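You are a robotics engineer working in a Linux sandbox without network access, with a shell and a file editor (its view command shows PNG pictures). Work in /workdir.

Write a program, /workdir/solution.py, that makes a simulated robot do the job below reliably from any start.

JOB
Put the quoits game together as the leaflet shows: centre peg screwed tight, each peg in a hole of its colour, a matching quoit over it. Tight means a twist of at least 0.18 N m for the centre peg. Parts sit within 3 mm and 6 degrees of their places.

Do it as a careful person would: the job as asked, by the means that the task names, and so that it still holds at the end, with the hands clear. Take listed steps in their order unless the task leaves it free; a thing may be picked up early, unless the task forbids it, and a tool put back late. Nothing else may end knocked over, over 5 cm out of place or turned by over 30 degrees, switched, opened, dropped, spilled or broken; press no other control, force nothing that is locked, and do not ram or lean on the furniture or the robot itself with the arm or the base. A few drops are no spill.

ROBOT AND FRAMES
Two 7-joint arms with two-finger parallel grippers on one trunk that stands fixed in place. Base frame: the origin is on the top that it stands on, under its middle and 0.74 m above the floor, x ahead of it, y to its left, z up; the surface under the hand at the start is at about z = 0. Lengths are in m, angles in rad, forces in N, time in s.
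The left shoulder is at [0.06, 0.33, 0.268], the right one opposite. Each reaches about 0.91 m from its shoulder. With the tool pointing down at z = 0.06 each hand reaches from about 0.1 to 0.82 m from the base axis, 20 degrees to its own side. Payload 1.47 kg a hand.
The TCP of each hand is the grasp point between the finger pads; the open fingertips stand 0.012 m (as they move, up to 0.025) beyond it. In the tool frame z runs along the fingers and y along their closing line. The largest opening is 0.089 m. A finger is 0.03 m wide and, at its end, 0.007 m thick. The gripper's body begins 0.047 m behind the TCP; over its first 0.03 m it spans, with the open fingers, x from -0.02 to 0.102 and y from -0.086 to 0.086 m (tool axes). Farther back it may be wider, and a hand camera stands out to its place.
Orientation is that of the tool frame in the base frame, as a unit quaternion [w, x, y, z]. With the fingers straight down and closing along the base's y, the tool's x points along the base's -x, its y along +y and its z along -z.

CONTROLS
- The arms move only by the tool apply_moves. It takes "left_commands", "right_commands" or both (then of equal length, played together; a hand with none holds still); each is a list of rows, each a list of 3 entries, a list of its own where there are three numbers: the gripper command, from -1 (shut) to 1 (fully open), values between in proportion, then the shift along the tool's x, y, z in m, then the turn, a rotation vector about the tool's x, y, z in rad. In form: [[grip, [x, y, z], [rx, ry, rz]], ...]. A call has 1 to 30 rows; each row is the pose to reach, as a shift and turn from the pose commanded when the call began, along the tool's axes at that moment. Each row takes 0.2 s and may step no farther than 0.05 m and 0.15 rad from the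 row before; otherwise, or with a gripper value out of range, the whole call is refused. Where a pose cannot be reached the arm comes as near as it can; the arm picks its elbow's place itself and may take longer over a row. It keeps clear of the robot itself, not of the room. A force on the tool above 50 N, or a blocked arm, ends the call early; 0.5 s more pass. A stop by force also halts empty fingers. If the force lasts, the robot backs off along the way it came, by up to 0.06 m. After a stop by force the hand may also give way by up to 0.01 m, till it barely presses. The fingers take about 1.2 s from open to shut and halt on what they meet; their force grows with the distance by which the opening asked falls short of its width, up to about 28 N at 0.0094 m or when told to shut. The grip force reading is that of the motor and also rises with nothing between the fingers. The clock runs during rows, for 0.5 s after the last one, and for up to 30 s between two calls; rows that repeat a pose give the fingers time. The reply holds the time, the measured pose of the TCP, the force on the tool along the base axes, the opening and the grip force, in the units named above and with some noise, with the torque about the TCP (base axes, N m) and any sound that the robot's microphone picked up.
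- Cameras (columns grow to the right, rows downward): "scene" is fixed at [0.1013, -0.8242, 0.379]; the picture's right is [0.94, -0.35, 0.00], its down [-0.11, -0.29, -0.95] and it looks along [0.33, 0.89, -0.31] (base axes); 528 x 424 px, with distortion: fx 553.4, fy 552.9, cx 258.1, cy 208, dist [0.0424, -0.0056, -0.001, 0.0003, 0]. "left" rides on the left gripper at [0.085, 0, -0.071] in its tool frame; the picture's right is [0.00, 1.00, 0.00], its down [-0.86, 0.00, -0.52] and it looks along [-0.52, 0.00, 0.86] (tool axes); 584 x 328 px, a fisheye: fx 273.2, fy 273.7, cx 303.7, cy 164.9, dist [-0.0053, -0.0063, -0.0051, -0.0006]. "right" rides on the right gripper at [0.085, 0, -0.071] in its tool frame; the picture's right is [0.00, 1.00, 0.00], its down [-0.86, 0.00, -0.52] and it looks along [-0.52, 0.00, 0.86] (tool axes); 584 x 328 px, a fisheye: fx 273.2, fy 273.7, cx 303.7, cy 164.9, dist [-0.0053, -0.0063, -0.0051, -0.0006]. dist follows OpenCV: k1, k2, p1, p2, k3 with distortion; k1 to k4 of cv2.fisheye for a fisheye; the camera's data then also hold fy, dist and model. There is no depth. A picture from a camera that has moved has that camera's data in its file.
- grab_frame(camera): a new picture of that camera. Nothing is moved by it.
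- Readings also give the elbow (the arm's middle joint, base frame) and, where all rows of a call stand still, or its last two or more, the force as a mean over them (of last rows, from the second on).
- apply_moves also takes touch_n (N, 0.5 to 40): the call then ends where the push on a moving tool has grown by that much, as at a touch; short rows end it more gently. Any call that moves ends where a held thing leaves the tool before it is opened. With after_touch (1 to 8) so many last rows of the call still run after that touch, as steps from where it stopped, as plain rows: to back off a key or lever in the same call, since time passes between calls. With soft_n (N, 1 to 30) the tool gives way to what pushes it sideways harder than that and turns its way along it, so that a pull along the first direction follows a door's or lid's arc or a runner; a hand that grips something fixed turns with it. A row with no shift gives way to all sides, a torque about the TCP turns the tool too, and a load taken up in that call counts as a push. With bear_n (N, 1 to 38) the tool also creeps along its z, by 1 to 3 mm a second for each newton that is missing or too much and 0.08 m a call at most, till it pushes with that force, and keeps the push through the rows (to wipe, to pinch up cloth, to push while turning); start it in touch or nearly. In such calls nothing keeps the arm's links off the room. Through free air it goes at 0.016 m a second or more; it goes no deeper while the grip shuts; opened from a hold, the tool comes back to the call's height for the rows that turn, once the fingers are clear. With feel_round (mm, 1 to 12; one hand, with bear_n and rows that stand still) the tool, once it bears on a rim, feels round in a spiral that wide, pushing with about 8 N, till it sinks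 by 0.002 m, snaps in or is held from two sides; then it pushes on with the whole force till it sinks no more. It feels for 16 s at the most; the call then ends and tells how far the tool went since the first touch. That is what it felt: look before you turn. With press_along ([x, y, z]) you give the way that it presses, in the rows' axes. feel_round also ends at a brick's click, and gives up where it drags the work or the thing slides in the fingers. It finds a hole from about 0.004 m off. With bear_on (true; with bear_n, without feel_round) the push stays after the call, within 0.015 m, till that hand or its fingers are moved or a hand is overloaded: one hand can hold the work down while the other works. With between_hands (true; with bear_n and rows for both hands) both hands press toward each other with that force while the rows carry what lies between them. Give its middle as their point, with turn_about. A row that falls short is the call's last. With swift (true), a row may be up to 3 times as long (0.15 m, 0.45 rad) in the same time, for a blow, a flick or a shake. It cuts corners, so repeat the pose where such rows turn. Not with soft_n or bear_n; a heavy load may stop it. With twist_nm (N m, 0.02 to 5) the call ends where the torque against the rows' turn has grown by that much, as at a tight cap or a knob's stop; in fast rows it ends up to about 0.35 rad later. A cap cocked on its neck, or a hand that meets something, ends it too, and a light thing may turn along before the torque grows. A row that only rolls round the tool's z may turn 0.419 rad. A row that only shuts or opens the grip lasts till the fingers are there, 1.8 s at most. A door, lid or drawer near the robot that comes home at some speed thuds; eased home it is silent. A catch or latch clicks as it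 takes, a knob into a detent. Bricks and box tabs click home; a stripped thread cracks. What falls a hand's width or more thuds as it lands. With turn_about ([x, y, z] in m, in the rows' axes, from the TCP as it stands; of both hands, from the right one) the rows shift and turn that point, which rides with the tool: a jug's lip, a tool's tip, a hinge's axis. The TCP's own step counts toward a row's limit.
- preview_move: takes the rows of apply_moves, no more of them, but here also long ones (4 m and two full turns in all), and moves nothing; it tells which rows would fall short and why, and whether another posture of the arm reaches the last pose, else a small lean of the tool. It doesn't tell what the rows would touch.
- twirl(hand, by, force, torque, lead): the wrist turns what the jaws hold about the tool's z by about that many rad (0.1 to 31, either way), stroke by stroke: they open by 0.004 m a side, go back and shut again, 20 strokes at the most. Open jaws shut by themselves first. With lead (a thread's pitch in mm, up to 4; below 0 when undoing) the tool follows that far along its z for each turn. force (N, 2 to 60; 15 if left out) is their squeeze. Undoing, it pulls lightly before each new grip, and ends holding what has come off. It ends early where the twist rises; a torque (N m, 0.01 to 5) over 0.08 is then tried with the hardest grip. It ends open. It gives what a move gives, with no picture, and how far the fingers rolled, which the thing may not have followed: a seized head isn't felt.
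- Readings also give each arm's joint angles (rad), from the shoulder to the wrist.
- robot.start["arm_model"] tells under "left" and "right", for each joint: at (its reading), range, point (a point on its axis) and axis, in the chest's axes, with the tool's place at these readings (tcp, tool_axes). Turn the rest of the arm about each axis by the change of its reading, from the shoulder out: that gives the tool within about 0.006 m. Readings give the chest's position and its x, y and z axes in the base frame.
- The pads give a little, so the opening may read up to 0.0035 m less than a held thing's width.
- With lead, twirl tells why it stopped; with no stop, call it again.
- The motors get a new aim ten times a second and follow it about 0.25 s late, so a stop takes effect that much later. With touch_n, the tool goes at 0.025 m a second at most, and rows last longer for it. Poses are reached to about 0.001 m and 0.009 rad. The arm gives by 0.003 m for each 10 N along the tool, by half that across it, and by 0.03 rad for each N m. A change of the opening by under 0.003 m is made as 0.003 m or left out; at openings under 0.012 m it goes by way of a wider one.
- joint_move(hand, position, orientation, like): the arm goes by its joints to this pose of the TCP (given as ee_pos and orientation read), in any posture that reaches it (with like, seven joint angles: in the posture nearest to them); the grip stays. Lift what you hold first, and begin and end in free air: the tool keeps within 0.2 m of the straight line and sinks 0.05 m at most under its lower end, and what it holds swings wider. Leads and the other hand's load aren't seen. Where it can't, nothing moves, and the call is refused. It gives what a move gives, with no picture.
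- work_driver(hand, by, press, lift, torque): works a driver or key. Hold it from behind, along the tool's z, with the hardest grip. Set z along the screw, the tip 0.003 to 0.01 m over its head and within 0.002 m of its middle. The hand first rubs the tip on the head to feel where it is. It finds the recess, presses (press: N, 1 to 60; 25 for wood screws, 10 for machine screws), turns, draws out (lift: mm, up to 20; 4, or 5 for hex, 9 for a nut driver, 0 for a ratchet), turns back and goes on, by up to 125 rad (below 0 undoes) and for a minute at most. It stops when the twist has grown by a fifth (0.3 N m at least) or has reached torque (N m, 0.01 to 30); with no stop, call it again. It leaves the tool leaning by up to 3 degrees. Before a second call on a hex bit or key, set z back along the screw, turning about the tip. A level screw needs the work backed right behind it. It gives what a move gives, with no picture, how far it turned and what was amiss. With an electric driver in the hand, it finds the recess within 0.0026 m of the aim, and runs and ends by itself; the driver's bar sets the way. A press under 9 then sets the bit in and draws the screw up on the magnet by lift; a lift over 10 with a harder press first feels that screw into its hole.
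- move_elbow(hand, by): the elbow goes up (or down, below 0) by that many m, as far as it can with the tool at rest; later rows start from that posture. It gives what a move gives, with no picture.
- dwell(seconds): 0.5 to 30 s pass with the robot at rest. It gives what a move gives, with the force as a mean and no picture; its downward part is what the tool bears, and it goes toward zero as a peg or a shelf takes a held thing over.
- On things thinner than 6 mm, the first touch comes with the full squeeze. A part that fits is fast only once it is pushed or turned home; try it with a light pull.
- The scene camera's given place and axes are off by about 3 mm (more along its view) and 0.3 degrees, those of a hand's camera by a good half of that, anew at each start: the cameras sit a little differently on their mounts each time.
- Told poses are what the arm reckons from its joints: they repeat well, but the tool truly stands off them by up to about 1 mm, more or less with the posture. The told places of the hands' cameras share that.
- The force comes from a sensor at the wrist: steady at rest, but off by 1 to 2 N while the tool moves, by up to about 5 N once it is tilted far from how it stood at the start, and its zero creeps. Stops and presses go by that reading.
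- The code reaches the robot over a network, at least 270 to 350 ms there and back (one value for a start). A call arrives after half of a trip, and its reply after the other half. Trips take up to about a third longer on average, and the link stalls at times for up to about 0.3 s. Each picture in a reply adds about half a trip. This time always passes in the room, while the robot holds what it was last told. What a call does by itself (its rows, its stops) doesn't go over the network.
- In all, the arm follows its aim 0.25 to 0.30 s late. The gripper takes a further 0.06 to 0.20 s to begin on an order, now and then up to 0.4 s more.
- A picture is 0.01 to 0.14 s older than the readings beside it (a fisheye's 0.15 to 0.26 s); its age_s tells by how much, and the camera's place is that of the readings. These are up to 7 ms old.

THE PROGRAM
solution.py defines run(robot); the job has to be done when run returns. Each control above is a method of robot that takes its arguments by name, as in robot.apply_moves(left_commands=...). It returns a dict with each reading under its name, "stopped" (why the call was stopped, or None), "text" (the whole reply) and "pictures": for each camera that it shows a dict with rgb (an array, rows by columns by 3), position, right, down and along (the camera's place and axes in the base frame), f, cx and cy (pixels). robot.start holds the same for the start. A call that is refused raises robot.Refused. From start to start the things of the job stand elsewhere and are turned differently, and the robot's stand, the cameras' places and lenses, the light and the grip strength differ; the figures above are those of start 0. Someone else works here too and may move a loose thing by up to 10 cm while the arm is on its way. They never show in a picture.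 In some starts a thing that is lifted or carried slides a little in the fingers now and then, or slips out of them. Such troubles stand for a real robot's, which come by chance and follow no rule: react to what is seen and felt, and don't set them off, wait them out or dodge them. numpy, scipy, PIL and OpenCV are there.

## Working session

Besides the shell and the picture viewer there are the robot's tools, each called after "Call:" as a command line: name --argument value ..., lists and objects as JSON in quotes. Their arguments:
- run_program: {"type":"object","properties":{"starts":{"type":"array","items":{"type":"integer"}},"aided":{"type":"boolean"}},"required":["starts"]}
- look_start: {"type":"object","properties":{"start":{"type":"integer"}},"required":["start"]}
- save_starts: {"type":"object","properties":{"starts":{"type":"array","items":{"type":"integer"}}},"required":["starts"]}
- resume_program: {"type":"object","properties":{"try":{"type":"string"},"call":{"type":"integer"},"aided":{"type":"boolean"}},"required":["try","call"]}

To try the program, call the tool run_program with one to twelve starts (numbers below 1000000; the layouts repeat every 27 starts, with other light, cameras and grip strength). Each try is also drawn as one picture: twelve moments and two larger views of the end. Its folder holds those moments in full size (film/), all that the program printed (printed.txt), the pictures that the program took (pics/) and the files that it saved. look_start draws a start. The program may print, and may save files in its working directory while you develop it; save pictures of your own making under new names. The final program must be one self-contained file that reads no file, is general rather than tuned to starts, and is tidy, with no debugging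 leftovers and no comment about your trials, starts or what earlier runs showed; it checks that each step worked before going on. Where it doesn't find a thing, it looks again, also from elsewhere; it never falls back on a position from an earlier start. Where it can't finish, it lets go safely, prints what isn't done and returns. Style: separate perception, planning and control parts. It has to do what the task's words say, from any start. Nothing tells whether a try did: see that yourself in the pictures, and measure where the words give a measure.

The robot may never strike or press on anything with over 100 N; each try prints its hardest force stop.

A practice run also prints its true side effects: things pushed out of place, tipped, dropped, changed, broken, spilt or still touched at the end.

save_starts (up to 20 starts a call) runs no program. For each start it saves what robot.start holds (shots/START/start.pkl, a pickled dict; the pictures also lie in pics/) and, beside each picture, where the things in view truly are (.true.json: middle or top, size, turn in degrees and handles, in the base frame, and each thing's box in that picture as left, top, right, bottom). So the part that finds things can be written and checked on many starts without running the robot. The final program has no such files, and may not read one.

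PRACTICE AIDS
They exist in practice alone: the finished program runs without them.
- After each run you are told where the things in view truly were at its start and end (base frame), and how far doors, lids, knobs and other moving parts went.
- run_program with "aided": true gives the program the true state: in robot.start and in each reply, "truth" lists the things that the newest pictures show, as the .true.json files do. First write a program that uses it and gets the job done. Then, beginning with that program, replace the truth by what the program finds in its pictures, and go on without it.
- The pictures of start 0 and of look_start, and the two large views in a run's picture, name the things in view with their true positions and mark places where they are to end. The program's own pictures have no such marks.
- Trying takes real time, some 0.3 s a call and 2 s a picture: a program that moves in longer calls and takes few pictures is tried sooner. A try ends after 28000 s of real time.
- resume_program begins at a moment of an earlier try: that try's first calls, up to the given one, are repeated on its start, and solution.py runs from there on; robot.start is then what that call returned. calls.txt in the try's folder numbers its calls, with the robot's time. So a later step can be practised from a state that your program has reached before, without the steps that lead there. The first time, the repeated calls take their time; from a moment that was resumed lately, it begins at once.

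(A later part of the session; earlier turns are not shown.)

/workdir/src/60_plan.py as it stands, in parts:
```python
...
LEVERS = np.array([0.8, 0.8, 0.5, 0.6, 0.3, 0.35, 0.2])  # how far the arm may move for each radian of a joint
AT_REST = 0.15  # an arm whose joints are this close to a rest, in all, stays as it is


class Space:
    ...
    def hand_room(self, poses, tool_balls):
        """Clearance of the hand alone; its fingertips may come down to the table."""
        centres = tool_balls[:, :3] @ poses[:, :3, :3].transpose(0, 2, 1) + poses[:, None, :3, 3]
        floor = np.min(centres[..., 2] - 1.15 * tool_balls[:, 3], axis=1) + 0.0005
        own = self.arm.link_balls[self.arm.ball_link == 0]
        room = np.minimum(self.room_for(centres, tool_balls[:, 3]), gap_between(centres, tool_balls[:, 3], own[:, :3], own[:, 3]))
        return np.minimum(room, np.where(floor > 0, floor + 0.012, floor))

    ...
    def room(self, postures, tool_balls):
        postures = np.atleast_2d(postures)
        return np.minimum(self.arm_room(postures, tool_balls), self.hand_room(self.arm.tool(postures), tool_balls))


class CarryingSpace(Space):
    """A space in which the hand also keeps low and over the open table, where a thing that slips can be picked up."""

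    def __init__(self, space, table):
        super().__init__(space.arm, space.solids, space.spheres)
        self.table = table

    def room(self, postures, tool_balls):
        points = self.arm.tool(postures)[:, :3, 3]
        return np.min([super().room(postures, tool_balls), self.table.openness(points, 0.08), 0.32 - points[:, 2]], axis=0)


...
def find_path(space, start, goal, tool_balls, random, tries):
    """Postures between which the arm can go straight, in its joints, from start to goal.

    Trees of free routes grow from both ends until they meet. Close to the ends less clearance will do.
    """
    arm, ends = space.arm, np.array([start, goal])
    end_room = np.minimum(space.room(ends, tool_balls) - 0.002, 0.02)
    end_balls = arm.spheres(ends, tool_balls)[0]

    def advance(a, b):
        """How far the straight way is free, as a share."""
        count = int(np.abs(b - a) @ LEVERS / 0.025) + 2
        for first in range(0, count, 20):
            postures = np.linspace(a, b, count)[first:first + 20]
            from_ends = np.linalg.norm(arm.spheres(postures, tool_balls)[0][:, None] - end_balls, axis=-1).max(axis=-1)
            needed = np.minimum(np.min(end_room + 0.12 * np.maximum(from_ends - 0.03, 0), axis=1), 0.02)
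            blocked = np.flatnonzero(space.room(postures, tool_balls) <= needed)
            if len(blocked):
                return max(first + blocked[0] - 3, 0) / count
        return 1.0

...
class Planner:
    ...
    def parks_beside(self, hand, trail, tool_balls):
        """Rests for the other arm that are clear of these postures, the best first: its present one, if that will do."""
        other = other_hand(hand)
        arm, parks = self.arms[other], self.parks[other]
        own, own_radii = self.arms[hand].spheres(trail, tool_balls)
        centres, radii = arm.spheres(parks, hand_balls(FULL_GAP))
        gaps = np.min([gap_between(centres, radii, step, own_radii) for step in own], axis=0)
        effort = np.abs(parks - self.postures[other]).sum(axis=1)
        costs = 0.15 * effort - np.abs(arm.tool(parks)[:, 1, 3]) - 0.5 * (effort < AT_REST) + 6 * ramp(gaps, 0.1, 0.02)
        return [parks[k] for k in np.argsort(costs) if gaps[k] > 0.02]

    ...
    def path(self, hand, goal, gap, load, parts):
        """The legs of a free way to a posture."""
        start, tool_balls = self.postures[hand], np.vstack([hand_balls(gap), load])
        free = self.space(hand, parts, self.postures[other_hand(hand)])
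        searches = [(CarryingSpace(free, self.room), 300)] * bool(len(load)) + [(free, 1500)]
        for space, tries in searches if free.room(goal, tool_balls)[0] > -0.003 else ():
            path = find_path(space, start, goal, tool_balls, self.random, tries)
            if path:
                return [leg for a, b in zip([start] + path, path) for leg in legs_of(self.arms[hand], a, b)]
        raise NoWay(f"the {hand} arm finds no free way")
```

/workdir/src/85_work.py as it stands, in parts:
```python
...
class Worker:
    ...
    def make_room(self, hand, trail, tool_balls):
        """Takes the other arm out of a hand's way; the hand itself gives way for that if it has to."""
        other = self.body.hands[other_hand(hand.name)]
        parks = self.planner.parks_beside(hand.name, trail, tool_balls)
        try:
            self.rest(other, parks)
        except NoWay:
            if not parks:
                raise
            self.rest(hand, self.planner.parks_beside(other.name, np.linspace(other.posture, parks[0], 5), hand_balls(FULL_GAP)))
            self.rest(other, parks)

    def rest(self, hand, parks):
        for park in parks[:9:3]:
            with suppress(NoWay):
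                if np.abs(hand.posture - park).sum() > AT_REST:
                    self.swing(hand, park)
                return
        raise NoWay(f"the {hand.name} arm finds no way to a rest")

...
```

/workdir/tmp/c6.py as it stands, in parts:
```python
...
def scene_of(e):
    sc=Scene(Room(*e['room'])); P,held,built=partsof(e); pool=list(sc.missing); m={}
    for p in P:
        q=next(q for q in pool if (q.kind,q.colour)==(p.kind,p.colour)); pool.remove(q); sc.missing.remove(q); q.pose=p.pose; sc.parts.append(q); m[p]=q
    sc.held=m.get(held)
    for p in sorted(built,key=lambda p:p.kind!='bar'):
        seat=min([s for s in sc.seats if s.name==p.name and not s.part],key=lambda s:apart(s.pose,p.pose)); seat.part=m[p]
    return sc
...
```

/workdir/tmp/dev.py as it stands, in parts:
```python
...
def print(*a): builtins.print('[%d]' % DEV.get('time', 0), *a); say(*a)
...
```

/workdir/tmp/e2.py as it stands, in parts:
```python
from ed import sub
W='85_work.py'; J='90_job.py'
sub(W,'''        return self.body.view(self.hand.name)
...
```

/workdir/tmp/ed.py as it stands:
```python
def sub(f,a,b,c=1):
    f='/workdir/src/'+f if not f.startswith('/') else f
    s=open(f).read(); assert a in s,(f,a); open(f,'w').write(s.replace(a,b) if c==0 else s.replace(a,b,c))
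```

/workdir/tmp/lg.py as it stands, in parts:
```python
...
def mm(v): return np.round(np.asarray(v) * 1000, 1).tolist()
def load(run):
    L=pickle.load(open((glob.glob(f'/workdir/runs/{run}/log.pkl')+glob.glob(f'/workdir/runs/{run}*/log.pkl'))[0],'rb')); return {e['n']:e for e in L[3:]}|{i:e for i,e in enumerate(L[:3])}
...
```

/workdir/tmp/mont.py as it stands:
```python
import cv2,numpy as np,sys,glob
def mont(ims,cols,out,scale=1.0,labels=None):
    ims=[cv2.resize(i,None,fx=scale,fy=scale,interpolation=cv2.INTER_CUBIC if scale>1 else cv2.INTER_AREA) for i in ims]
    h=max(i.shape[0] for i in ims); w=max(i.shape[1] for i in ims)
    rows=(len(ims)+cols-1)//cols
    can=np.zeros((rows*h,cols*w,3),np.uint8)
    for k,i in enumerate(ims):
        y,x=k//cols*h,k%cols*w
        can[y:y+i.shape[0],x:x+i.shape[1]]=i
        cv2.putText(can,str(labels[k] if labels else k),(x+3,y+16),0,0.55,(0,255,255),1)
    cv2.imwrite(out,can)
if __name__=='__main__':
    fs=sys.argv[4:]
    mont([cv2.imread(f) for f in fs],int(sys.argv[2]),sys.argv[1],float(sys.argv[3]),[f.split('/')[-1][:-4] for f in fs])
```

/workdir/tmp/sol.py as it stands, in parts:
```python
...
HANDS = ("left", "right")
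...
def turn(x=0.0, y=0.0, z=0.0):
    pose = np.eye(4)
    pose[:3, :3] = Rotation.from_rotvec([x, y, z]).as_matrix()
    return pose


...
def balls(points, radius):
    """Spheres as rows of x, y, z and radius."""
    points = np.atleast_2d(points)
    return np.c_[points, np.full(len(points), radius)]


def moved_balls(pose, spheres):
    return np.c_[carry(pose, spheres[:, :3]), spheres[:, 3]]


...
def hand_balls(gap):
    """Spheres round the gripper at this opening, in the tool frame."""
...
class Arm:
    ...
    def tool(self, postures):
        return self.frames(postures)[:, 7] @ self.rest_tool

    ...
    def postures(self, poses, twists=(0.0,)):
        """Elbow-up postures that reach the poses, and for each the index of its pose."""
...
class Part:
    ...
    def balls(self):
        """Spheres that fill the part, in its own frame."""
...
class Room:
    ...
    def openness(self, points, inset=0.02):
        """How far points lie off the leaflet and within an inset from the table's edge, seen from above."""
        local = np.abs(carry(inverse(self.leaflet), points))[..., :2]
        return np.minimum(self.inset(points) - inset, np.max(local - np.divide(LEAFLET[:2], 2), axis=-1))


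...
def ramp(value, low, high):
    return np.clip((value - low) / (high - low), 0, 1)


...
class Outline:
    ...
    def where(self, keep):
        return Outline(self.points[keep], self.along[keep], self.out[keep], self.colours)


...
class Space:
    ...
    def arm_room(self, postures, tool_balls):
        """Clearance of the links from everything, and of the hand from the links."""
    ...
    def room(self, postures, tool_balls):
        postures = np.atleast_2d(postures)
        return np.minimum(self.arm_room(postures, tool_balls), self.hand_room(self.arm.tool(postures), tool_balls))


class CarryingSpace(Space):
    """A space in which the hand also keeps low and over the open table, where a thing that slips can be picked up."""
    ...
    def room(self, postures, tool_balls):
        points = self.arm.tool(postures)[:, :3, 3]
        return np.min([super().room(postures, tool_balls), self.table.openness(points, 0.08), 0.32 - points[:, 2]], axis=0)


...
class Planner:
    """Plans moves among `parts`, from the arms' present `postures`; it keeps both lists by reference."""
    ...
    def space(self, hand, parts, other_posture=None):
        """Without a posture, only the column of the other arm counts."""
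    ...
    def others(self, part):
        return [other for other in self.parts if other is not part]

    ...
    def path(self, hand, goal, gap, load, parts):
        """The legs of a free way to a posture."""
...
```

```bash
cd /workdir; sed -n 5,75p runs/019_start55/diag.txt | cut -c1-190
```

```text
[   8 p8 c9] TAKE lower bar left cost 0.7 at [0.424 0.459 0.01 ] tilt 0 q [-0.4 -0.  -0.   2.4 -0.   0.8 -2.4]
[  38 p9 c14]   track h[-1.4,2.4,-0.0]y0.2 lb[0.5,1.1,0.0]y-0.1
[  48 p9 c18]   took True 0.0448 25.8
[  48 p9 c18]  BRING [[0.475, 0.575]]
[  57 p10 c23]   in hand 0.85 d [-0.2, -0.6, 0.0] rot [-0.1, -0.2, -0.0] origin moved [-0.3, -0.6, 0.2] [-1.5,-0.6,-0.1]y0.0
[  57 p10 c23]   track h[-2.6,1.4,0.0]y0.1
[  59 p10 c24]   q [-0.6  0.   0.1  2.3 -0.   0.8  0.6]
[  66 p10 c26]    touch True [0.3, -0.9, 0.7] F [0.0, 0.2, -1.2]
[  66 p10 c26]   let go at [475.3, 574.1, 0.0] F [0.0, 0.2, -1.2]
[  70 p11 c29]   track h[-1.4,0.7,-0.0]y0.3 lb[-1.1,-0.5,0.0]y-0.0
[  70 p11 c29] TAKE upper bar left cost 4.6 at [0.165 0.287 0.01 ] tilt 22 q [ 0.8 -0.8  0.3  2.9 -0.   1.3  2.6]
[  80 p12 c34]   track cp[0.6,-0.4,0.3]t92/91.3 ub[-0.1,-0.3,-0.0]y0.0
[  91 p12 c38]   took True 0.0451 25.7
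[  91 p12 c38]  BRING [[0.476, 0.575]]
[  96 p13 c42]   in hand 1.00 d [6.6, -0.3, 2.7] rot [-0.5, -26.3, 0.5] origin moved [-23.0, 0.6, 21.2] [0.5,-0.2,3.6]y0.3t27/26.6
[  96 p13 c42]   track lb[0.1,-0.3,-0.0]y0.1
[  96 p13 c42]   seat True [0.1,-0.3,0.0]y0.1 [477.1, 574.7]
[ 109 p14 c46]   in hand 0.89 d [0.4, -0.7, 0.5] rot [-0.2, -0.4, -0.2] origin moved [-0.1, -0.6, 0.7] [-1.4,1.3,1.6]y0.2t1/0.7
[ 109 p14 c46]   track lb[-0.2,0.5,0.0]y0.0
[ 109 p14 c46]   seat True [-0.2,0.5,0.0]y0.0 [476.8, 575.5]
[ 111 p14 c47]   q [-1.   0.1 -0.   2.4  1.1  1.  -2.3]
[ 115 p15 c49]   in hand 0.97 d [-0.1, -0.0, -0.1] rot [-0.3, -0.1, -0.4] origin moved [-0.3, 0.1, -0.0] [-1.7,1.3,1.8]y0.1t1/0.5
[ 115 p15 c49]   seat True [-0.4,0.6,-0.0]y0.0 [476.6, 575.6]
[ 121 p15 c53]    touch True [-0.5, 0.4, 23.5] F [-0.7, 0.5, -0.8]
[ 121 p16 c54]   in hand 0.97 d [-0.1, -0.2, -0.1] rot [-0.1, 0.1, -0.1] origin moved [0.0, -0.1, -0.2] [-1.5,1.8,1.6]y0.2
[ 121 p16 c54]   seat True [-0.6,0.8,0.0]y0.1 [476.4, 575.8]
[ 121 p16 c54]    miss aim [0.0, 0.0] at [0.1, 0.0]
[ 127 p16 c58]    touch True [0.0, -0.4, 21.2] F [0.1, 0.0, 0.0]
[ 127 p17 c59]   in hand 0.98 d [0.4, 0.2, 0.4] rot [0.1, -0.5, -0.3] origin moved [-0.3, -0.1, 0.7] [-1.8,1.5,1.1]y-0.2t1/0.8
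[ 127 p17 c59]   seat True [-0.4,0.6,0.0]y0.0 [476.6, 575.6]
[ 127 p17 c59]    miss aim [-0.4, 0.0] at [-0.5, -0.1]
[ 134 p17 c63]    touch True [0.6, 1.1, 22.9] F [-0.1, 0.4, 1.1]
[ 134 p18 c64]   in hand 0.98 d [-0.3, 0.1, -0.3] rot [-0.1, -0.0, 0.0] origin moved [-0.3, 0.3, -0.3] [-1.6,1.0,1.2]y0.3t1/0.2
[ 134 p18 c64]   seat True [-0.4,1.4,0.0]y0.0 [476.6, 575.4]
[ 134 p18 c64]    miss aim [0.4, -0.4] at [0.9, 0.6]
[ 140 p18 c68]    touch True [-0.4, 0.1, 21.9] F [-0.2, 0.6, 0.7]
[ 140 p19 c69]   in hand 0.94 d [0.4, -0.2, 0.4] rot [0.1, -0.0, -0.2] origin moved [0.4, -0.4, 0.4] [-0.9,1.1,1.0]y-0.2
[ 140 p19 c69]   seat True [-0.1,1.2,0.0]y0.1 [476.9, 575.2]
[ 140 p19 c69]    miss aim [0.2, -0.6] at [0.2, -0.2]
[ 145 p20 c71]   in hand 0.87 d [0.2, -0.1, 0.3] rot [0.3, -2.5, 0.0] origin moved [-3.2, -0.5, 1.5] [-0.3,1.0,0.4]y0.2t3/2.6
[ 151 p21 c74]   in hand 0.98 d [0.5, 0.5, 0.7] rot [0.0, -0.2, -0.1] origin moved [0.2, 0.4, 0.7] [-0.7,0.7,-0.1]y0.4t1/0.3
[ 151 p21 c74]   seat True [-0.1,1.0,0.0]y0.0 [476.9, 575.0]
[ 156 p21 c77]    touch True [-0.1, -0.0, 20.7] F [-0.4, 0.1, -0.7]
[ 156 p22 c78]   in hand 0.89 d [0.1, -0.4, 0.1] rot [0.3, -1.3, 0.2] origin moved [-1.7, -0.7, 0.7] [-1.7,1.7,0.8]y0.2t2/1.5
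[ 156 p22 c78]   seat True [-0.9,1.4,0.0]y0.0 [477.1, 575.4]
[ 156 p22 c78]    miss aim [-0.2, 0.8] at [-1.0, 1.4]
[ 160 p22 c80]    touch True [0.3, 0.4, 21.7] F [0.3, 0.0, 0.3]
[ 160 p23 c81]   in hand 0.93 d [-0.1, 0.2, -0.2] rot [0.1, 0.0, -0.1] origin moved [-0.1, 0.0, -0.2] [-1.2,1.7,1.9]y0.2t1/0.3
[ 160 p23 c81]   seat True [-0.8,0.9,0.0]y0.0 [477.2, 575.9]
[ 160 p23 c81]    miss aim [-0.2, 0.6] at [-0.4, 0.8]
[ 164 p23 c83]    touch True [-0.3, 0.5, 23.2] F [-0.4, 0.9, -0.6]
[ 164 p24 c84]   in hand 0.93 d [0.5, 0.2, 0.6] rot [0.1, 0.0, 0.0] origin moved [0.5, 0.1, 0.6] [-1.0,0.8,0.4]y0.2t1/0.3
[ 164 p24 c84]   seat True [-0.4,0.2,0.0]y0.0 [477.6, 575.2]
[ 164 p24 c84]    miss aim [0.0, -0.8] at [0.4, -0.4]
[ 169 p24 c87]    touch True [0.3, 0.3, 19.9] F [-0.1, 0.0, 0.2]
[ 169 p25 c88]   in hand 0.96 d [-0.2, -0.4, -0.3] rot [0.1, -0.7, 0.0] origin moved [-1.2, -0.5, 0.0] [-1.5,1.9,2.4]y0.3t1/0.7
[ 169 p25 c88]   seat True [-0.4,0.6,0.0]y0.0 [477.6, 575.6]
[ 169 p25 c88]    miss aim [-0.4, -0.8] at [-1.2, 0.3]
[ 174 p26 c90]   in hand 0.89 d [-0.2, 0.4, -0.3] rot [0.0, 0.1, 0.1] origin moved [-0.0, 0.5, -0.4] [-2.3,2.0,2.7]y0.3t1/0.6
[ 180 p27 c93]   in hand 0.96 d [0.2, 0.2, 0.3] rot [0.1, -0.2, 0.1] origin moved [-0.1, 0.1, 0.4] [-2.3,1.5,2.4]y0.2t1/0.3
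[ 180 p27 c93]   seat True [-0.9,0.3,0.0]y0.0 [477.1, 575.3]
[ 184 p27 c95]    touch True [-0.0, 0.7, 23.5] F [-0.6, 0.7, -0.6]
[ 184 p28 c96]   in hand 0.96 d [0.3, -0.2, 0.4] rot [0.1, -0.0, 0.0] origin moved [0.2, -0.2, 0.4] [-1.3,0.9,1.4]y0.2t1/0.2
[ 184 p28 c96]   seat True [-0.4,1.3,0.0]y0.0 [477.6, 575.3]
[ 184 p28 c96]    miss aim [-0.4, -0.8] at [0.1, -0.4]
[ 191 p28 c100]    touch True [-0.3, -0.3, 20.2] F [0.1, 0.4, -1.2]
[ 191 p29 c101]   in hand 0.95 d [0.1, -0.4, 0.1] rot [0.0, -1.2, 0.1] origin moved [-1.5, -0.4, 0.6] [-1.9,1.9,1.9]y-0.2t2/1.2
[ 191 p29 c101]   seat True [-0.4,0.9,0.0]y0.0 [477.6, 574.9]
[ 191 p29 c101]    miss aim [-0.6, -0.8] at [-1.6, 0.2]
[ 194 p29 c103]    touch True [0.3, 0.8, 23.6] F [-1.1, -0.2, 0.7]
[ 194 p30 c104]   in hand 0.96 d [-0.2, 0.2, -0.3] rot [0.1, -0.0, 0.1] origin moved [-0.2, 0.1, -0.3] [-1.4,1.5,1.5]y0.3t1/0.2
```

```bash
cd /workdir; grep -v "in hand\|seat True\|miss aim" runs/019_start55/diag.txt | sed -n 28,95p | cut -c1-150; grep -h -A12 "TAKE upper bar" runs/019_*/diag.txt | grep -c touch
```

```text
[ 169 p24 c87]    touch True [0.3, 0.3, 19.9] F [-0.1, 0.0, 0.2]
[ 184 p27 c95]    touch True [-0.0, 0.7, 23.5] F [-0.6, 0.7, -0.6]
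[ 191 p28 c100]    touch True [-0.3, -0.3, 20.2] F [0.1, 0.4, -1.2]
[ 194 p29 c103]    touch True [0.3, 0.8, 23.6] F [-1.1, -0.2, 0.7]
[ 201 p30 c108]    touch True [-0.2, -0.4, 19.4] F [0.1, -0.1, -0.1]
[ 218 p33 c118]    touch True [-0.2, 0.4, 22.8] F [0.0, 0.2, -0.9]
[ 222 p34 c121]    touch True [-0.5, 0.4, 23.1] F [-0.5, 1.0, 0.1]
[ 227 p35 c125]    touch True [-0.2, 0.8, 20.1] F [-0.2, 0.2, -1.0]
[ 230 p36 c128]    touch True [0.2, -0.6, 24.1] F [0.0, 0.2, -0.1]
[ 245 p38 c135]    touch True [-0.4, 0.0, 21.6] F [-0.1, 0.0, -0.8]
[ 251 p39 c140]    touch True [0.5, 0.1, 23.1] F [-0.1, 0.2, 0.5]
[ 256 p40 c143]    touch True [-0.4, -0.3, 18.0] F [-0.2, 0.5, -0.9]
[ 269 p40 c152]    press False [1.5, -0.0, 14.2]
[ 276 p41 c155] Trouble: the upper bar does not go into its place
[ 276 p41 c155] PUT BACK
[ 288 p41 c159]    touch True [1.2, -0.0, -0.5] F [0.1, 0.2, 0.8]
[ 288 p41 c159]   let go at [376.2, 775.0, 0.0] F [0.1, 0.2, 0.8]
[ 292 p42 c162]   track lb[-0.2,0.5,0.0]y-0.5 ub[-0.3,1.0,0.0]y-0.0
[ 292 p42 c162] TAKE upper bar left cost 2.0 at [0.376 0.775 0.01 ] tilt 0 q [-1.   0.3 -0.   2.   0.   0.9 -0.7]
[ 299 p43 c166]   track ub[-1.1,0.6,0.0]y-0.1
[ 311 p43 c170]   took True 0.0451 25.3
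[ 311 p43 c170]  BRING [[0.481, 0.574]]
[ 314 p44 c173]   track lb[-0.5,0.7,0.0]y-0.3
[ 317 p44 c174]   q [-0.6  0.1  0.   2.2  0.   0.8 -1.2]
[ 326 p45 c178]    touch True [-0.4, -0.3, 18.4] F [-0.3, -0.1, -0.7]
[ 332 p46 c183]    touch True [-0.1, -0.6, 21.2] F [0.0, 0.2, -0.6]
[ 336 p47 c186]    touch True [0.2, 0.3, 21.9] F [0.1, 0.2, -0.2]
[ 340 p48 c189]    touch True [0.3, 0.1, 21.9] F [0.2, 0.0, -0.6]
[ 357 p51 c199]    touch True [0.2, -0.2, 23.2] F [0.1, -0.1, -0.9]
[ 363 p52 c204]    touch True [0.1, 0.2, 22.6] F [0.2, -0.1, -0.5]
[ 367 p53 c207]    touch True [0.0, 0.1, 21.8] F [0.4, 0.3, 0.4]
[ 371 p54 c210]    touch True [-0.0, -0.3, 22.9] F [0.1, 0.1, -1.1]
[ 386 p57 c218]    touch True [0.7, 0.3, 20.8] F [0.1, 0.2, -0.9]
[ 390 p58 c221]    touch True [-0.2, -0.3, 22.3] F [0.3, 0.4, -0.5]
[ 395 p59 c225]    touch True [-0.3, 0.4, 23.6] F [0.2, 0.4, -1.0]
[ 398 p60 c228]    touch True [-0.2, -0.3, 22.0] F [-0.2, 0.3, -0.8]
[ 416 p63 c238]    touch True [0.4, -0.2, 20.8] F [0.2, -0.1, -1.0]
[ 420 p64 c241]    touch True [0.2, 0.0, 22.1] F [0.0, 0.3, -1.2]
[ 423 p65 c244]    touch True [0.2, 0.3, 23.1] F [-0.1, 0.1, -1.0]
[ 429 p66 c249]    touch True [0.1, 0.3, 22.0] F [-0.1, 0.1, -0.9]
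[ 446 p69 c258]    touch True [0.2, -0.4, 21.5] F [-0.2, 0.1, -1.1]
[ 452 p70 c263]    touch True [-0.1, -0.5, 22.0] F [0.4, 0.1, 0.4]
[ 458 p71 c268]    touch True [-0.0, 0.6, 22.1] F [0.5, 0.2, -0.6]
[ 464 p72 c273]    touch True [0.2, 0.7, 22.7] F [0.5, -0.2, 0.5]
[ 472 p74 c277] Trouble: the upper bar does not go into its place
[ 474 p74 c278] PUT BACK
[ 487 p74 c282]    touch True [-1.4, 0.7, 0.8] F [0.5, 0.1, -1.1]
[ 487 p74 c282]   let go at [373.6, 775.7, 0.0] F [0.5, 0.1, -1.1]
[ 491 p75 c285]   track lb[-10.7,3.3,0.0]y6.3 ub[-1.3,0.2,0.0]y0.0
[ 491 p75 c285] TAKE lower bar left cost 0.4 at [0.465 0.58  0.01 ] tilt 0 q [-0.5  0.  -0.   2.3 -0.   0.8  0.7]
[ 497 p76 c289]   track h[-26.8,4.7,-14.0]y-0.0t90/0.0 lb[-1.2,-0.6,0.0]y0.4
[ 509 p76 c293]   took True 0.0448 25.5
[ 509 p76 c293]  BRING [[0.475, 0.575]]
[ 511 p77 c296]   track 
[ 513 p77 c297]   q [-0.5  0.   0.1  2.3 -0.   0.8  0.6]
[ 520 p77 c299]    touch True [0.2, 0.3, 4.4] F [0.2, 0.2, -0.6]
[ 520 p77 c299]   let go at [475.2, 575.3, 0.0] F [0.2, 0.2, -0.6]
[ 523 p78 c302]   track lb[-1.4,0.2,0.0]y-0.5
[ 523 p78 c302] TAKE upper bar left cost 1.9 at [0.374 0.776 0.01 ] tilt 0 q [-1.   0.3 -0.   2.   0.   0.9 -0.8]
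[ 530 p79 c306]   track lb[-10.9,4.1,0.0]y5.7 ub[-1.5,-0.1,-0.0]y0.0
[ 542 p79 c310]   took True 0.0451 25.2
[ 542 p79 c310]  BRING [[0.466, 0.58]]
[ 547 p80 c313]   track lb[-0.1,0.1,0.0]y-0.4
[ 549 p80 c314]   q [-0.4  0.2 -0.   2.   0.   0.9  2.2]
[ 558 p81 c318]    touch True [0.0, 0.0, 17.9] F [0.1, 0.1, -1.3]
[ 573 p81 c327]    press False [0.2, -0.0, 6.1]
[ 588 p83 c334]    touch True [-0.0, 0.6, 18.3] F [0.4, 0.3, -0.8]
[ 593 p84 c337]    touch True [-0.0, -0.4, 18.7] F [0.3, 0.0, -0.9]
14
```

```bash
cd /workdir/tmp; python3 - <<'EOF'
from lg import *
L=load('019_start55')
for n in (14,44,45,80):
    print(n,[(t['name'],np.round(t['centre'],3).tolist(),t['yaw'],t['tilt']) for t in L[n]['truth'] if 'peg' in t['name'] or 'bar' in t['name']])
EOF
python3 lg.py 019_start55 12,13,44,45 2 584
```

```text
14 [('lower bar', [0.477, 0.575, 0.016], 60.0, 0), ('upper bar', [0.479, 0.574, 0.112], -30.0, 1), ('blue peg', [0.331, 0.623, 0.017], -63.0, 101), ('red peg', [0.341, 0.574, 0.017], -65.0, 101), ('red peg', [0.356, 0.523, 0.017], -75.0, 101), ('blue peg', [0.362, 0.48, 0.017], -60.0, 101), ('centre peg', [0.298, 0.27, 0.014], -122.0, 92), ('peg holder', [0.304, 0.533, 0.025], -78.0, 90)]
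44 [('lower bar', [0.481, 0.573, 0.016], 59.0, 0), ('upper bar', [0.481, 0.574, 0.115], -32.0, 0), ('blue peg', [0.331, 0.625, 0.017], -61.0, 101), ('red peg', [0.341, 0.574, 0.017], -65.0, 101), ('red peg', [0.356, 0.523, 0.017], -75.0, 101), ('blue peg', [0.362, 0.48, 0.017], -60.0, 101), ('centre peg', [0.298, 0.27, 0.014], -122.0, 92), ('peg holder', [0.304, 0.533, 0.025], -78.0, 90)]
45 [('lower bar', [0.481, 0.573, 0.016], 59.0, 0), ('upper bar', [0.482, 0.573, 0.039], -31.0, 0), ('blue peg', [0.331, 0.625, 0.017], -61.0, 101), ('red peg', [0.341, 0.574, 0.017], -65.0, 101), ('red peg', [0.356, 0.523, 0.017], -75.0, 101), ('blue peg', [0.362, 0.48, 0.017], -60.0, 101), ('centre peg', [0.298, 0.27, 0.014], -122.0, 92), ('peg holder', [0.304, 0.533, 0.025], -78.0, 90)]
80 [('lower bar', [0.477, 0.576, 0.016], 60.0, 0), ('upper bar', [0.465, 0.581, 0.114], 156.0, 1), ('blue peg', [0.33, 0.626, 0.017], -61.0, 101), ('red peg', [0.342, 0.574, 0.017], -65.0, 101), ('red peg', [0.357, 0.523, 0.017], -75.0, 101), ('blue peg', [0.362, 0.482, 0.017], -57.0, 101), ('centre peg', [0.298, 0.27, 0.014], -122.0, 92), ('peg holder', [0.303, 0.533, 0.025], -78.0, 90)]
```

View /workdir/tmp/a.jpg

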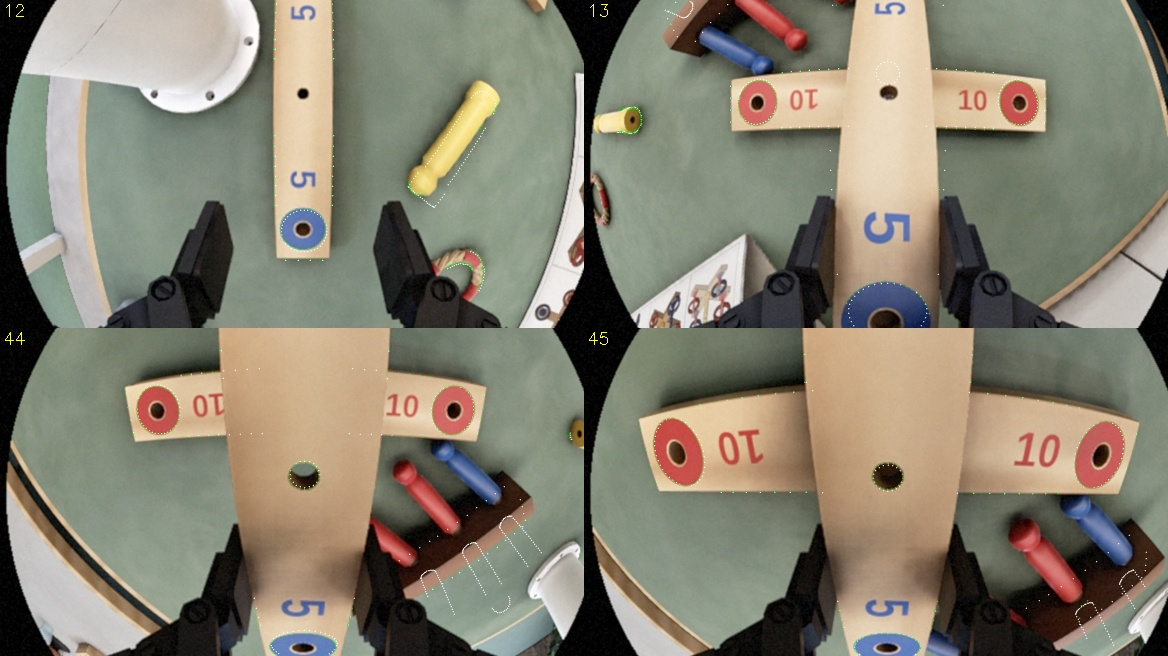

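```bash
cd /workdir/tmp; cat > r55.py <<'EOF'
from lg import *
from c6 import scene_of
L=load('019_start55'); e=L[12]; e2=L[13]
st=e['st']; sc=scene_of(e)
post={h:np.array(st[h+'_joint angles']) for h in HANDS}
pl=Planner(arms,sc.room,sc.parts,post)
bar=sc.upper; grip=e2['grip']; goal=np.array(e2['st']['left_joint angles'])
load_=moved_balls(grip,bar.balls()); tb=np.vstack([hand_balls(.045),load_])
free=pl.space('left',pl.others(bar),post['right'])
print(post['left'],goal)
ends=np.array([post['left'],goal]); print('ends real',free.room(ends,tb),'carry',CarryingSpace(free,sc.room).room(ends,tb))
for seed in range(3):
  pl.random=np.random.default_rng(seed)
  legs=pl.path('left',goal,0.045,load_,pl.others(bar)); a=post['left']
  for b in legs:
    P=np.linspace(a,b,30); print(arms['left'].tool(b)[0,:3,3].round(3),b.round(2),'room',mm(free.room(P,tb).min()),'arm',mm(free.arm_room(P,tb).min())); a=b
  print()
EOF
python3 r55.py; sed -n 34,43p ../runs/019_start55/calls.txt
```

```text
[ 0.777 -0.759  0.255  2.916 -0.016  1.302  2.618] [-0.258  0.469 -0.045  1.677 -0.269  1.272  2.433]
ends real [0.01098849 0.04      ] carry [0.01098849 0.04      ]
[0.395 0.476 0.184] [-0.23 -0.08 -0.03  2.25 -0.28  1.26  2.49] room 11.0 arm 11.0
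[0.538 0.539 0.134] [-0.26  0.47 -0.04  1.68 -0.27  1.27  2.43] room 40.0 arm 40.0

[0.395 0.476 0.184] [-0.23 -0.08 -0.03  2.25 -0.28  1.26  2.49] room 11.0 arm 11.0
[0.538 0.539 0.134] [-0.26  0.47 -0.04  1.68 -0.27  1.27  2.43] room 40.0 arm 40.0

[0.395 0.476 0.184] [-0.23 -0.08 -0.03  2.25 -0.28  1.26  2.49] room 11.0 arm 11.0
[0.538 0.539 0.134] [-0.26  0.47 -0.04  1.68 -0.27  1.27  2.43] room 40.0 arm 40.0

34 79.9 s grab_frame
35 81.6 s apply_moves
36 87.0 s apply_moves
37 88.9 s apply_moves
38 90.9 s apply_moves
39 92.0 s joint_move
40 94.5 s joint_move
41 96.4 s joint_move
42 96.7 s grab_frame
43 101.2 s joint_move
```

```bash
cd /workdir/tmp; cat > e1.py <<'EOF'
from ed import sub
sub('60_plan.py','''        return np.minimum(self.arm_room(postures, tool_balls), self.hand_room(self.arm.tool(postures), tool_balls))

''','''        return np.minimum(self.arm_room(postures, tool_balls), self.hand_room(self.arm.tool(postures), tool_balls))

    def clearances(self, postures, tool_balls):
        """One column for each kind of clearance that a path has to keep."""
        return self.room(postures, tool_balls)[:, None]

''')
sub('60_plan.py','''    """A space in which the hand also keeps low and over the open table, where a thing that slips can be picked up."""

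    def __init__(self, space, table):
        super().__init__(space.arm, space.solids, space.spheres)
        self.table = table

    def room(self, postures, tool_balls):
        points = self.arm.tool(postures)[:, :3, 3]
        return np.min([super().room(postures, tool_balls), self.table.openness(points, 0.08), 0.32 - points[:, 2]], axis=0)
''','''    """A space for a load that may swing in the fingers or slip: it stays low and over the open table."""

    def __init__(self, space, table, load):
        super().__init__(space.arm, space.solids, space.spheres)
        self.table, self.swung = table, np.vstack([moved_balls(turn(y=pitch), load) for pitch in (-0.45, 0.45)])

    def clearances(self, postures, tool_balls):
        poses = self.arm.tool(postures)
        return np.c_[self.room(postures, tool_balls), self.hand_room(poses, self.swung),
                     self.table.openness(poses[:, :3, 3], 0.08), 0.32 - poses[:, 2, 3]]
''')
sub('60_plan.py','''    end_room = np.minimum(space.room(ends, tool_balls) - 0.002, 0.02)
''','''    at_ends = space.clearances(ends, tool_balls) - 0.002
    growth = np.where(at_ends < 0, 0.3, 0.12)
''')
sub('60_plan.py','''            needed = np.minimum(np.min(end_room + 0.12 * np.maximum(from_ends - 0.03, 0), axis=1), 0.02)
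            blocked = np.flatnonzero(space.room(postures, tool_balls) <= needed)
''','''            needed = np.minimum(np.min(at_ends + growth * np.maximum(from_ends - 0.03, 0)[..., None], axis=1), 0.02)
            blocked = np.flatnonzero(np.any(space.clearances(postures, tool_balls) <= needed, axis=1))
''')
sub('60_plan.py','''        searches = [(CarryingSpace(free, self.room), 300)] * bool(len(load)) + [(free, 1500)]
''','''        searches = [(CarryingSpace(free, self.room, load), 300)] * bool(len(load)) + [(free, 1500)]
''')
sub('60_plan.py','''AT_REST = 0.15  # an arm whose joints are this close to a rest, in all, stays as it is
''','''AT_REST = 0.6  # an arm whose joints are this close to a rest, in all, may stay as it is
''')
sub('60_plan.py','''        arm, parks = self.arms[other], self.parks[other]
        own, own_radii''','''        arm, parks, present = self.arms[other], self.parks[other], self.postures[other]
        if np.abs(parks - present).sum(axis=1).min() < AT_REST:
            parks = np.vstack([parks, present])
        own, own_radii''')
sub('60_plan.py','''        effort = np.abs(parks - self.postures[other]).sum(axis=1)
        costs = 0.15 * effort - np.abs(arm.tool(parks)[:, 1, 3]) - 0.5 * (effort < AT_REST) + 6 * ramp(gaps, 0.1, 0.02)
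''','''        effort = np.abs(parks - present).sum(axis=1)
        costs = 0.15 * effort - np.abs(arm.tool(parks)[:, 1, 3]) - 0.5 * (effort == 0) + 6 * ramp(gaps, 0.1, 0.02)
''')
sub('85_work.py','''        parks = self.planner.parks_beside(hand.name, trail, tool_balls)
        try:
            self.rest(other, parks)
        except NoWay:
            if not parks:
                raise
''','''        try:
            self.rest(other, self.planner.parks_beside(hand.name, np.vstack([hand.posture, trail]), tool_balls))
        except NoWay:
            parks = self.planner.parks_beside(hand.name, trail, tool_balls)
            with suppress(NoWay):
                return self.rest(other, parks)
            if not parks:
                raise
''')
sub('85_work.py','''                if np.abs(hand.posture - park).sum() > AT_REST:
''','''                if np.abs(hand.posture - park).max() > 0.02:
''')
EOF
python3 e1.py; cd ..; ./build.sh; cd tmp; sed -i 's/CarryingSpace(free,sc.room).room(ends,tb)/CarryingSpace(free,sc.room,load_).clearances(ends,tb).round(3)/' r55.py; time python3 r55.py; cat ed.py; cat kin.py
```

```text
[ 0.777 -0.759  0.255  2.916 -0.016  1.302  2.618] [-0.258  0.469 -0.045  1.677 -0.269  1.272  2.433]
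ends real [0.01098849 0.04      ] carry [[0.011 0.022 0.156 0.186]
 [0.04  0.031 0.13  0.186]]
[0.49  0.353 0.208] [ 0.02  0.11  0.03  1.95 -0.2   1.37  2.46] room 11.0 arm 11.0
[0.469 0.475 0.177] [-0.19  0.14 -0.02  2.   -0.26  1.28  2.47] room 40.0 arm 40.0
[0.538 0.539 0.134] [-0.26  0.47 -0.04  1.68 -0.27  1.27  2.43] room 40.0 arm 40.0

[0.49  0.353 0.208] [ 0.02  0.11  0.03  1.95 -0.2   1.37  2.46] room 11.0 arm 11.0
[0.469 0.475 0.177] [-0.19  0.14 -0.02  2.   -0.26  1.28  2.47] room 40.0 arm 40.0
[0.538 0.539 0.134] [-0.26  0.47 -0.04  1.68 -0.27  1.27  2.43] room 40.0 arm 40.0

[0.49  0.353 0.208] [ 0.02  0.11  0.03  1.95 -0.2   1.37  2.46] room 11.0 arm 11.0
[0.469 0.475 0.177] [-0.19  0.14 -0.02  2.   -0.26  1.28  2.47] room 40.0 arm 40.0
[0.538 0.539 0.134] [-0.26  0.47 -0.04  1.68 -0.27  1.27  2.43] room 40.0 arm 40.0

def sub(f,a,b,c=1):
    f='/workdir/src/'+f if not f.startswith('/') else f
    s=open(f).read(); assert a in s,(f,a); open(f,'w').write(s.replace(a,b) if c==0 else s.replace(a,b,c))
# kinematic dry run of the whole job with perfect perception
import os; os.environ['OMP_NUM_THREADS']='1'; os.environ['OPENBLAS_NUM_THREADS']='1'
import sys,pickle,time,json,glob,traceback; sys.path.insert(0,'/workdir/tmp'); os.chdir('/workdir')
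import sol; from sol import *
from layouts import truth
np.set_printoptions(suppress=True, linewidth=200, legacy='1.25')
def tpart(t):
    n=t['name'];c=np.array(t['centre']);yaw=np.radians(t['yaw'])
    if 'bar' in n: return Part('bar','red' if 'lower' in n else 'blue',flat_pose(c[0],c[1],yaw))
    if 'quoit' in n: return Part('quoit',n.split()[0],shift(c[0],c[1]))
    if 'holder' in n: return Part('holder','brown',flat_pose(c[0],c[1],yaw))
    if n=='leaflet': return None
    p=Part('centre peg','yellow',shift()) if 'centre' in n else Part('peg',n.split()[0],shift())
    return p.at(lying_pose(p,c[0],c[1],yaw) if t['tilt']>60 else shift(c[0],c[1],c[2]-p.rod[1]/2))
def setup(k):
    st=pickle.load(open(f'shots/{k}/start.pkl','rb')); T=truth(k)
    parts=[p for p in map(tpart,T) if p]
    if not any(p.kind=='holder' for p in parts):
        P=np.array([p.middle for p in parts if p.kind=='peg']); d=P[0]-P[1]; parts.append(Part('holder','brown',flat_pose(*P.mean(0)[:2],np.arctan2(d[1],d[0]))))
    rooms=pickle.load(open('tmp/rooms.pkl','rb')) if os.path.exists('tmp/rooms.pkl') else {}
    if k in rooms: room=Room(*rooms[k])
    else:
        t=[t for t in T if t['name']=='leaflet'][0]; yaw=np.radians(t['yaw'])
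        if np.array([-np.sin(yaw),np.cos(yaw)])@(np.array(t['centre'][:2])-np.mean([p.middle[:2] for p in parts],0))<0: yaw+=np.pi
        leaf=flat_pose(*t['centre'][:2],yaw); ty=np.round(yaw/(np.pi/4))*np.pi/4
        room=Room(flat_pose(*t['centre'][:2],ty)@shift(0,.11-.407),np.array([.62,.407]),leaf)
    return st,room,parts
class Fake:
    class Refused(Exception): pass
    def __init__(s,st):
        s.start=st; s.arms={h:Arm(st,h) for h in HANDS}; s.q={h:np.array(st[h+'_joint angles']) for h in HANDS}; s.gap={h:FULL_GAP for h in HANDS}; s.job=None; s.legs=0; s.travel=0; s.strokes=0; s.worst=1
    def reply(s,stopped=None):
        r={'stopped':stopped}
        for h in HANDS:
            T=s.arms[h].tool(s.q[h])[0]
            r.update({h+'_ee_pos':T[:3,3],h+'_orientation':np.roll(Rotation.from_matrix(T[:3,:3]).as_quat(),1),h+'_joint angles':s.q[h].copy(),h+'_finger_gap':s.gap[h],h+'_grip_force':25,h+'_moment':[0,0,0]})
        return r
    def dwell(s,seconds): return s.reply()
    def joint_move(s,hand,position,orientation,like):
        s.legs+=1; s.travel+=np.abs(np.array(like)-s.q[hand]).max(); s.q[hand]=np.array(like); return s.reply()
    def apply_moves(s,**k):
        stopped=None
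        for h in HANDS:
            rows=k.get(h+'_commands')
            if not rows: continue
            T0=s.arms[h].tool(s.q[h])[0]; w=s.job and s.job.worker
            g=rows[-1][0]; s.gap[h]=(g+1)/2*FULL_GAP if g>-1 else s.closing
            for _,d,r in rows:
                T=T0@shift(*d)@turn(*r)
                if w and s.job.scene.held and 'touch_n' in k and T[2,3]<T0[2,3]:
                    z=(T@w.grip)[2,3]
                    if z<s.floor: T=shift(z=s.floor-z)@T; stopped='touch'
                (q,),miss=s.arms[h].follow(s.q[h],T); s.q[h]=q
                if miss[0]>.002: print('   !! row falls short',h,miss.round(3)); break
                if stopped: break
            if w:
                if not s.arms[h].within_limits(s.q[h],0): print('   !! limit',h,s.q[h].round(2))
                room=w.planner.space(h,[],s.q[other_hand(h)]).room(s.q[h],hand_balls(s.gap[h]))[0]
                if room<-.003: print('   !! room',h,room.round(3))
            if 'twist_nm' in k and w: s.strokes+=1; stopped='twist' if s.strokes>2 else None
        return s.reply(stopped)
class FV:
    def __init__(s,eye): s.eye=eye
V='-v' in sys.argv
def dry(k,jitter=None):
    st,room,parts=setup(k); R=Fake(st)
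    def survey(body):
        sc=Scene(room); body.look_round()
        for p in parts:
            q=[q for q in sc.missing if (q.kind,q.colour)==(p.kind,p.colour)]
            if q: q[0].pose=p.pose; sc.missing.remove(q[0]); sc.parts.append(q[0])
        return sc,[]
    sol.survey=survey; sol.in_plain_view=lambda v,p:True
    Body.view=lambda s,c,p=None:FV(carry(s.hands[c].pose,EYE))
    Scene.track=lambda s,v,w=None:list(s.parts); Scene.sees_seat=lambda s,v,seat:True; Scene.measure_seat=lambda s,v,seat:True
    def mg(s,v): s.scene.held.pose=s.hand.pose@s.grip; return True
    Worker.measure_grip=mg; Body.refine_mount=lambda *a:None; FV.without=lambda s,p:s; FV.given=np.eye(4); sol.presence=lambda v,p:1.0; Worker.tighten=lambda s:.28
    def confirm(s,seat,v): seat.part.pose=seat.pose; return True
    Worker.confirm=confirm
    log=[]
    def take(s,p,r): R.closing=WIDTH[p.kind]; log.append(''.join(w[0] for w in p.name.split())+':'+r.hand[0]+'%.0f'%np.degrees(np.pi-lean(r.contact))); V and print(log[-1],p.middle.round(3)); return O['take'](s,p,r)
    def bring(s,seats): R.floor=seats[0].pose[2,3]+.004*(seats[0].name=='centre peg' and bool(seats[0].bar)); log[-1]+='*'*(not seats[0].bar); return O['bring'](s,seats)
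    def screw(s): R.closing=.026; return O['screw_tight'](s)
    Worker.take,Worker.bring,Worker.screw_tight=take,bring,screw
    t=time.process_time(); job=Job(R); R.job=job
    if job.scene.missing and set(job.scene.missing)-{job.scene.holder}: print(k,'incomplete truth',[p.name for p in job.scene.missing]); return
    job.work()
    try: job.withdraw()
    except Trouble as e: print('withdraw',e)
    print(k,'cpu %.0f legs %d travel %.0f'%(time.process_time()-t,R.legs,R.travel),'parks',[len(job.planner.parks[h]) for h in HANDS],'site',None if job.site is None else job.site[:2,3].round(2),' '.join(log),'UNDONE '+str(job.undone()) if job.undone() else 'ok',flush=True)
_fp=sol.find_path
STAT={}
def fp(space,*a):
    t=time.process_time(); r=_fp(space,*a); k=(type(space).__name__,bool(r)); c=STAT.setdefault(k,[0,0]); c[0]+=1; c[1]+=time.process_time()-t; return r
sol.find_path=fp
O={n:getattr(Worker,n) for n in ('take','bring','screw_tight')}
if __name__=='__main__':
    for k in [int(a) for a in sys.argv[1:] if a!='-v']:
        try: dry(k)
        except Exception: print(k,traceback.format_exc())
    print(STAT)
real	0m1.121s
user	0m1.158s
sys	0m0.128s
```

```bash
cd /workdir; for s in 51 64; do grep -B14 -A6 "cannot be brought" runs/019_start$s/diag.txt | cut -c1-170; echo; done
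```

```text
[ 606 p62 c294]   seat True [-2.7,0.6,-0.0]y0.4 [381.3, -11.8]
[ 608 p62 c295]   q [ 0.4  0.8  0.4  1.2  0.1  1.9 -2.6]
[ 613 p63 c297]   in hand 0.41 moved [0.3, 0.1, 0.0] [-2.2,-0.8,-0.9]t2/0.2
[ 613 p63 c297]   seat True [-1.4,0.8,0.0]y-0.2 [382.2, -12.6]
[ 618 p63 c299]    touch True [0.0, 0.0, -0.2] F [2.2, 0.1, -0.5]
[ 618 p64 c300]   in hand 0.51 moved [0.2, 0.1, 0.0] [-1.5,-0.5,-1.0]t1/0.2
[ 618 p64 c300]   seat True [-1.3,1.0,-0.0]y-0.4 [382.3, -12.8]
[ 618 p64 c300]   let go at [382.5, -12.5, 20.0] F [2.2, 0.1, -0.5]
[ 622 p65 c303]   seat True [-0.8,0.4,0.0]y0.2 [383.1, -12.3]
[ 622 p65 c303]   seated red quoit 0.74 off [-0.9, 0.2] lean 0.0 [-1.7,-0.1,0.0]
[ 622 p65 c303] TAKE blue quoit left cost 3.3 at [ 0.152 -0.166  0.01 ] tilt 50 q [ 1.1  0.8  0.   1.3  0.6  1.7 -2.4]
[ 642 p66 c310]   track bq[-0.0,-0.5,0.0]
[ 654 p66 c314]   took True 0.0137 27.7
[ 654 p66 c314]  BRING [[0.279, -0.122]]
[ 654 p66 c314] Trouble: the blue quoit cannot be brought to its place
[ 654 p66 c314] PUT BACK
[ 667 p66 c319]    touch True [0.0, -0.4, 0.1] F [1.4, -0.4, 1.3]
[ 667 p66 c319]   let go at [425.0, 149.6, -0.0] F [1.4, -0.4, 1.3]
[ 671 p67 c322]   track lb[-0.3,-0.7,0.0]y-0.7 ub[-0.3,-0.7,-0.0]y-0.0 bq[0.3,0.4,0.0]
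[ 671 p67 c322] TAKE blue quoit left cost 2.8 at [0.426 0.15  0.01 ] tilt 50 q [-0.1  0.6  0.4  1.7  0.4  1.6 -2.5]
[ 677 p68 c325]   track ub[-0.3,-0.9,0.0]y0.0 bq[0.0,0.2,0.0]

[ 706 p68 c326]   in hand 0.44 moved [0.7, 0.2, 0.0] [1.4,0.7,-2.0]t5/0.5
[ 706 p68 c326]   seat True [-0.3,0.2,0.0]y-0.1 [264.1, -140.7]
[ 706 p68 c326]   let go at [264.4, -140.4, 20.0] F [0.5, 0.8, 0.5]
[ 710 p69 c329]   seat True [-0.3,1.0,0.0]y-0.1 [264.1, -140.3]
[ 710 p69 c329]   seated blue quoit 0.81 off [-1.5, 0.1] lean 0.0 [-0.4,-0.2,0.0]
[ 710 p69 c329] TAKE red quoit left cost 3.7 at [-0.129  0.09   0.01 ] tilt 50 q [ 2.7  0.1  0.   2.4 -0.7  1.4  2.6]
[ 724 p69 c334]    JM off [-0.16  0.15 -0.49  0.01  0.52  0.02 -0.19] [ 1.   -0.94 -0.67  0.59 -0.12  2.04  2.72]
[ 732 p70 c339]   track rq[0.5,0.7,-0.0]
[ 744 p70 c343]   took True 0.014 27.8
[ 744 p70 c343]  BRING [[0.129, -0.067]]
[ 752 p70 c346]    REFUSED joint_move it found no way there; nothing moved
[ 767 p71 c353]   in hand 0.56 moved [-3.7, -2.3, 0.0] [-1.5,-0.6,0.1]t3/0.2
[ 767 p71 c353]   track ub[0.4,0.4,0.0]y-0.1
[ 767 p71 c353]   seat True [0.2,-0.0,0.0]y0.4 [129.6, -68.6]
[ 767 p71 c353] Trouble: the red quoit cannot be brought to its place
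[ 767 p71 c353] PUT BACK
[ 780 p71 c359]    touch True [-0.1, 0.2, 2.9] F [-0.1, -0.1, 0.8]
[ 780 p71 c359]   let go at [349.9, 175.2, 0.0] F [-0.1, -0.1, 0.8]
[ 784 p72 c362]   track h[0.9,-1.1,-0.0]y-0.4 rq[0.1,-1.3,-0.0]
[ 784 p72 c362] TAKE red quoit left cost 3.6 at [0.35  0.175 0.01 ] tilt 50 q [-0.3  0.2  0.4  2.2  0.6  1.4 -2.5]
[ 798 p73 c367]   track rq[-0.4,-0.1,-0.0]
```

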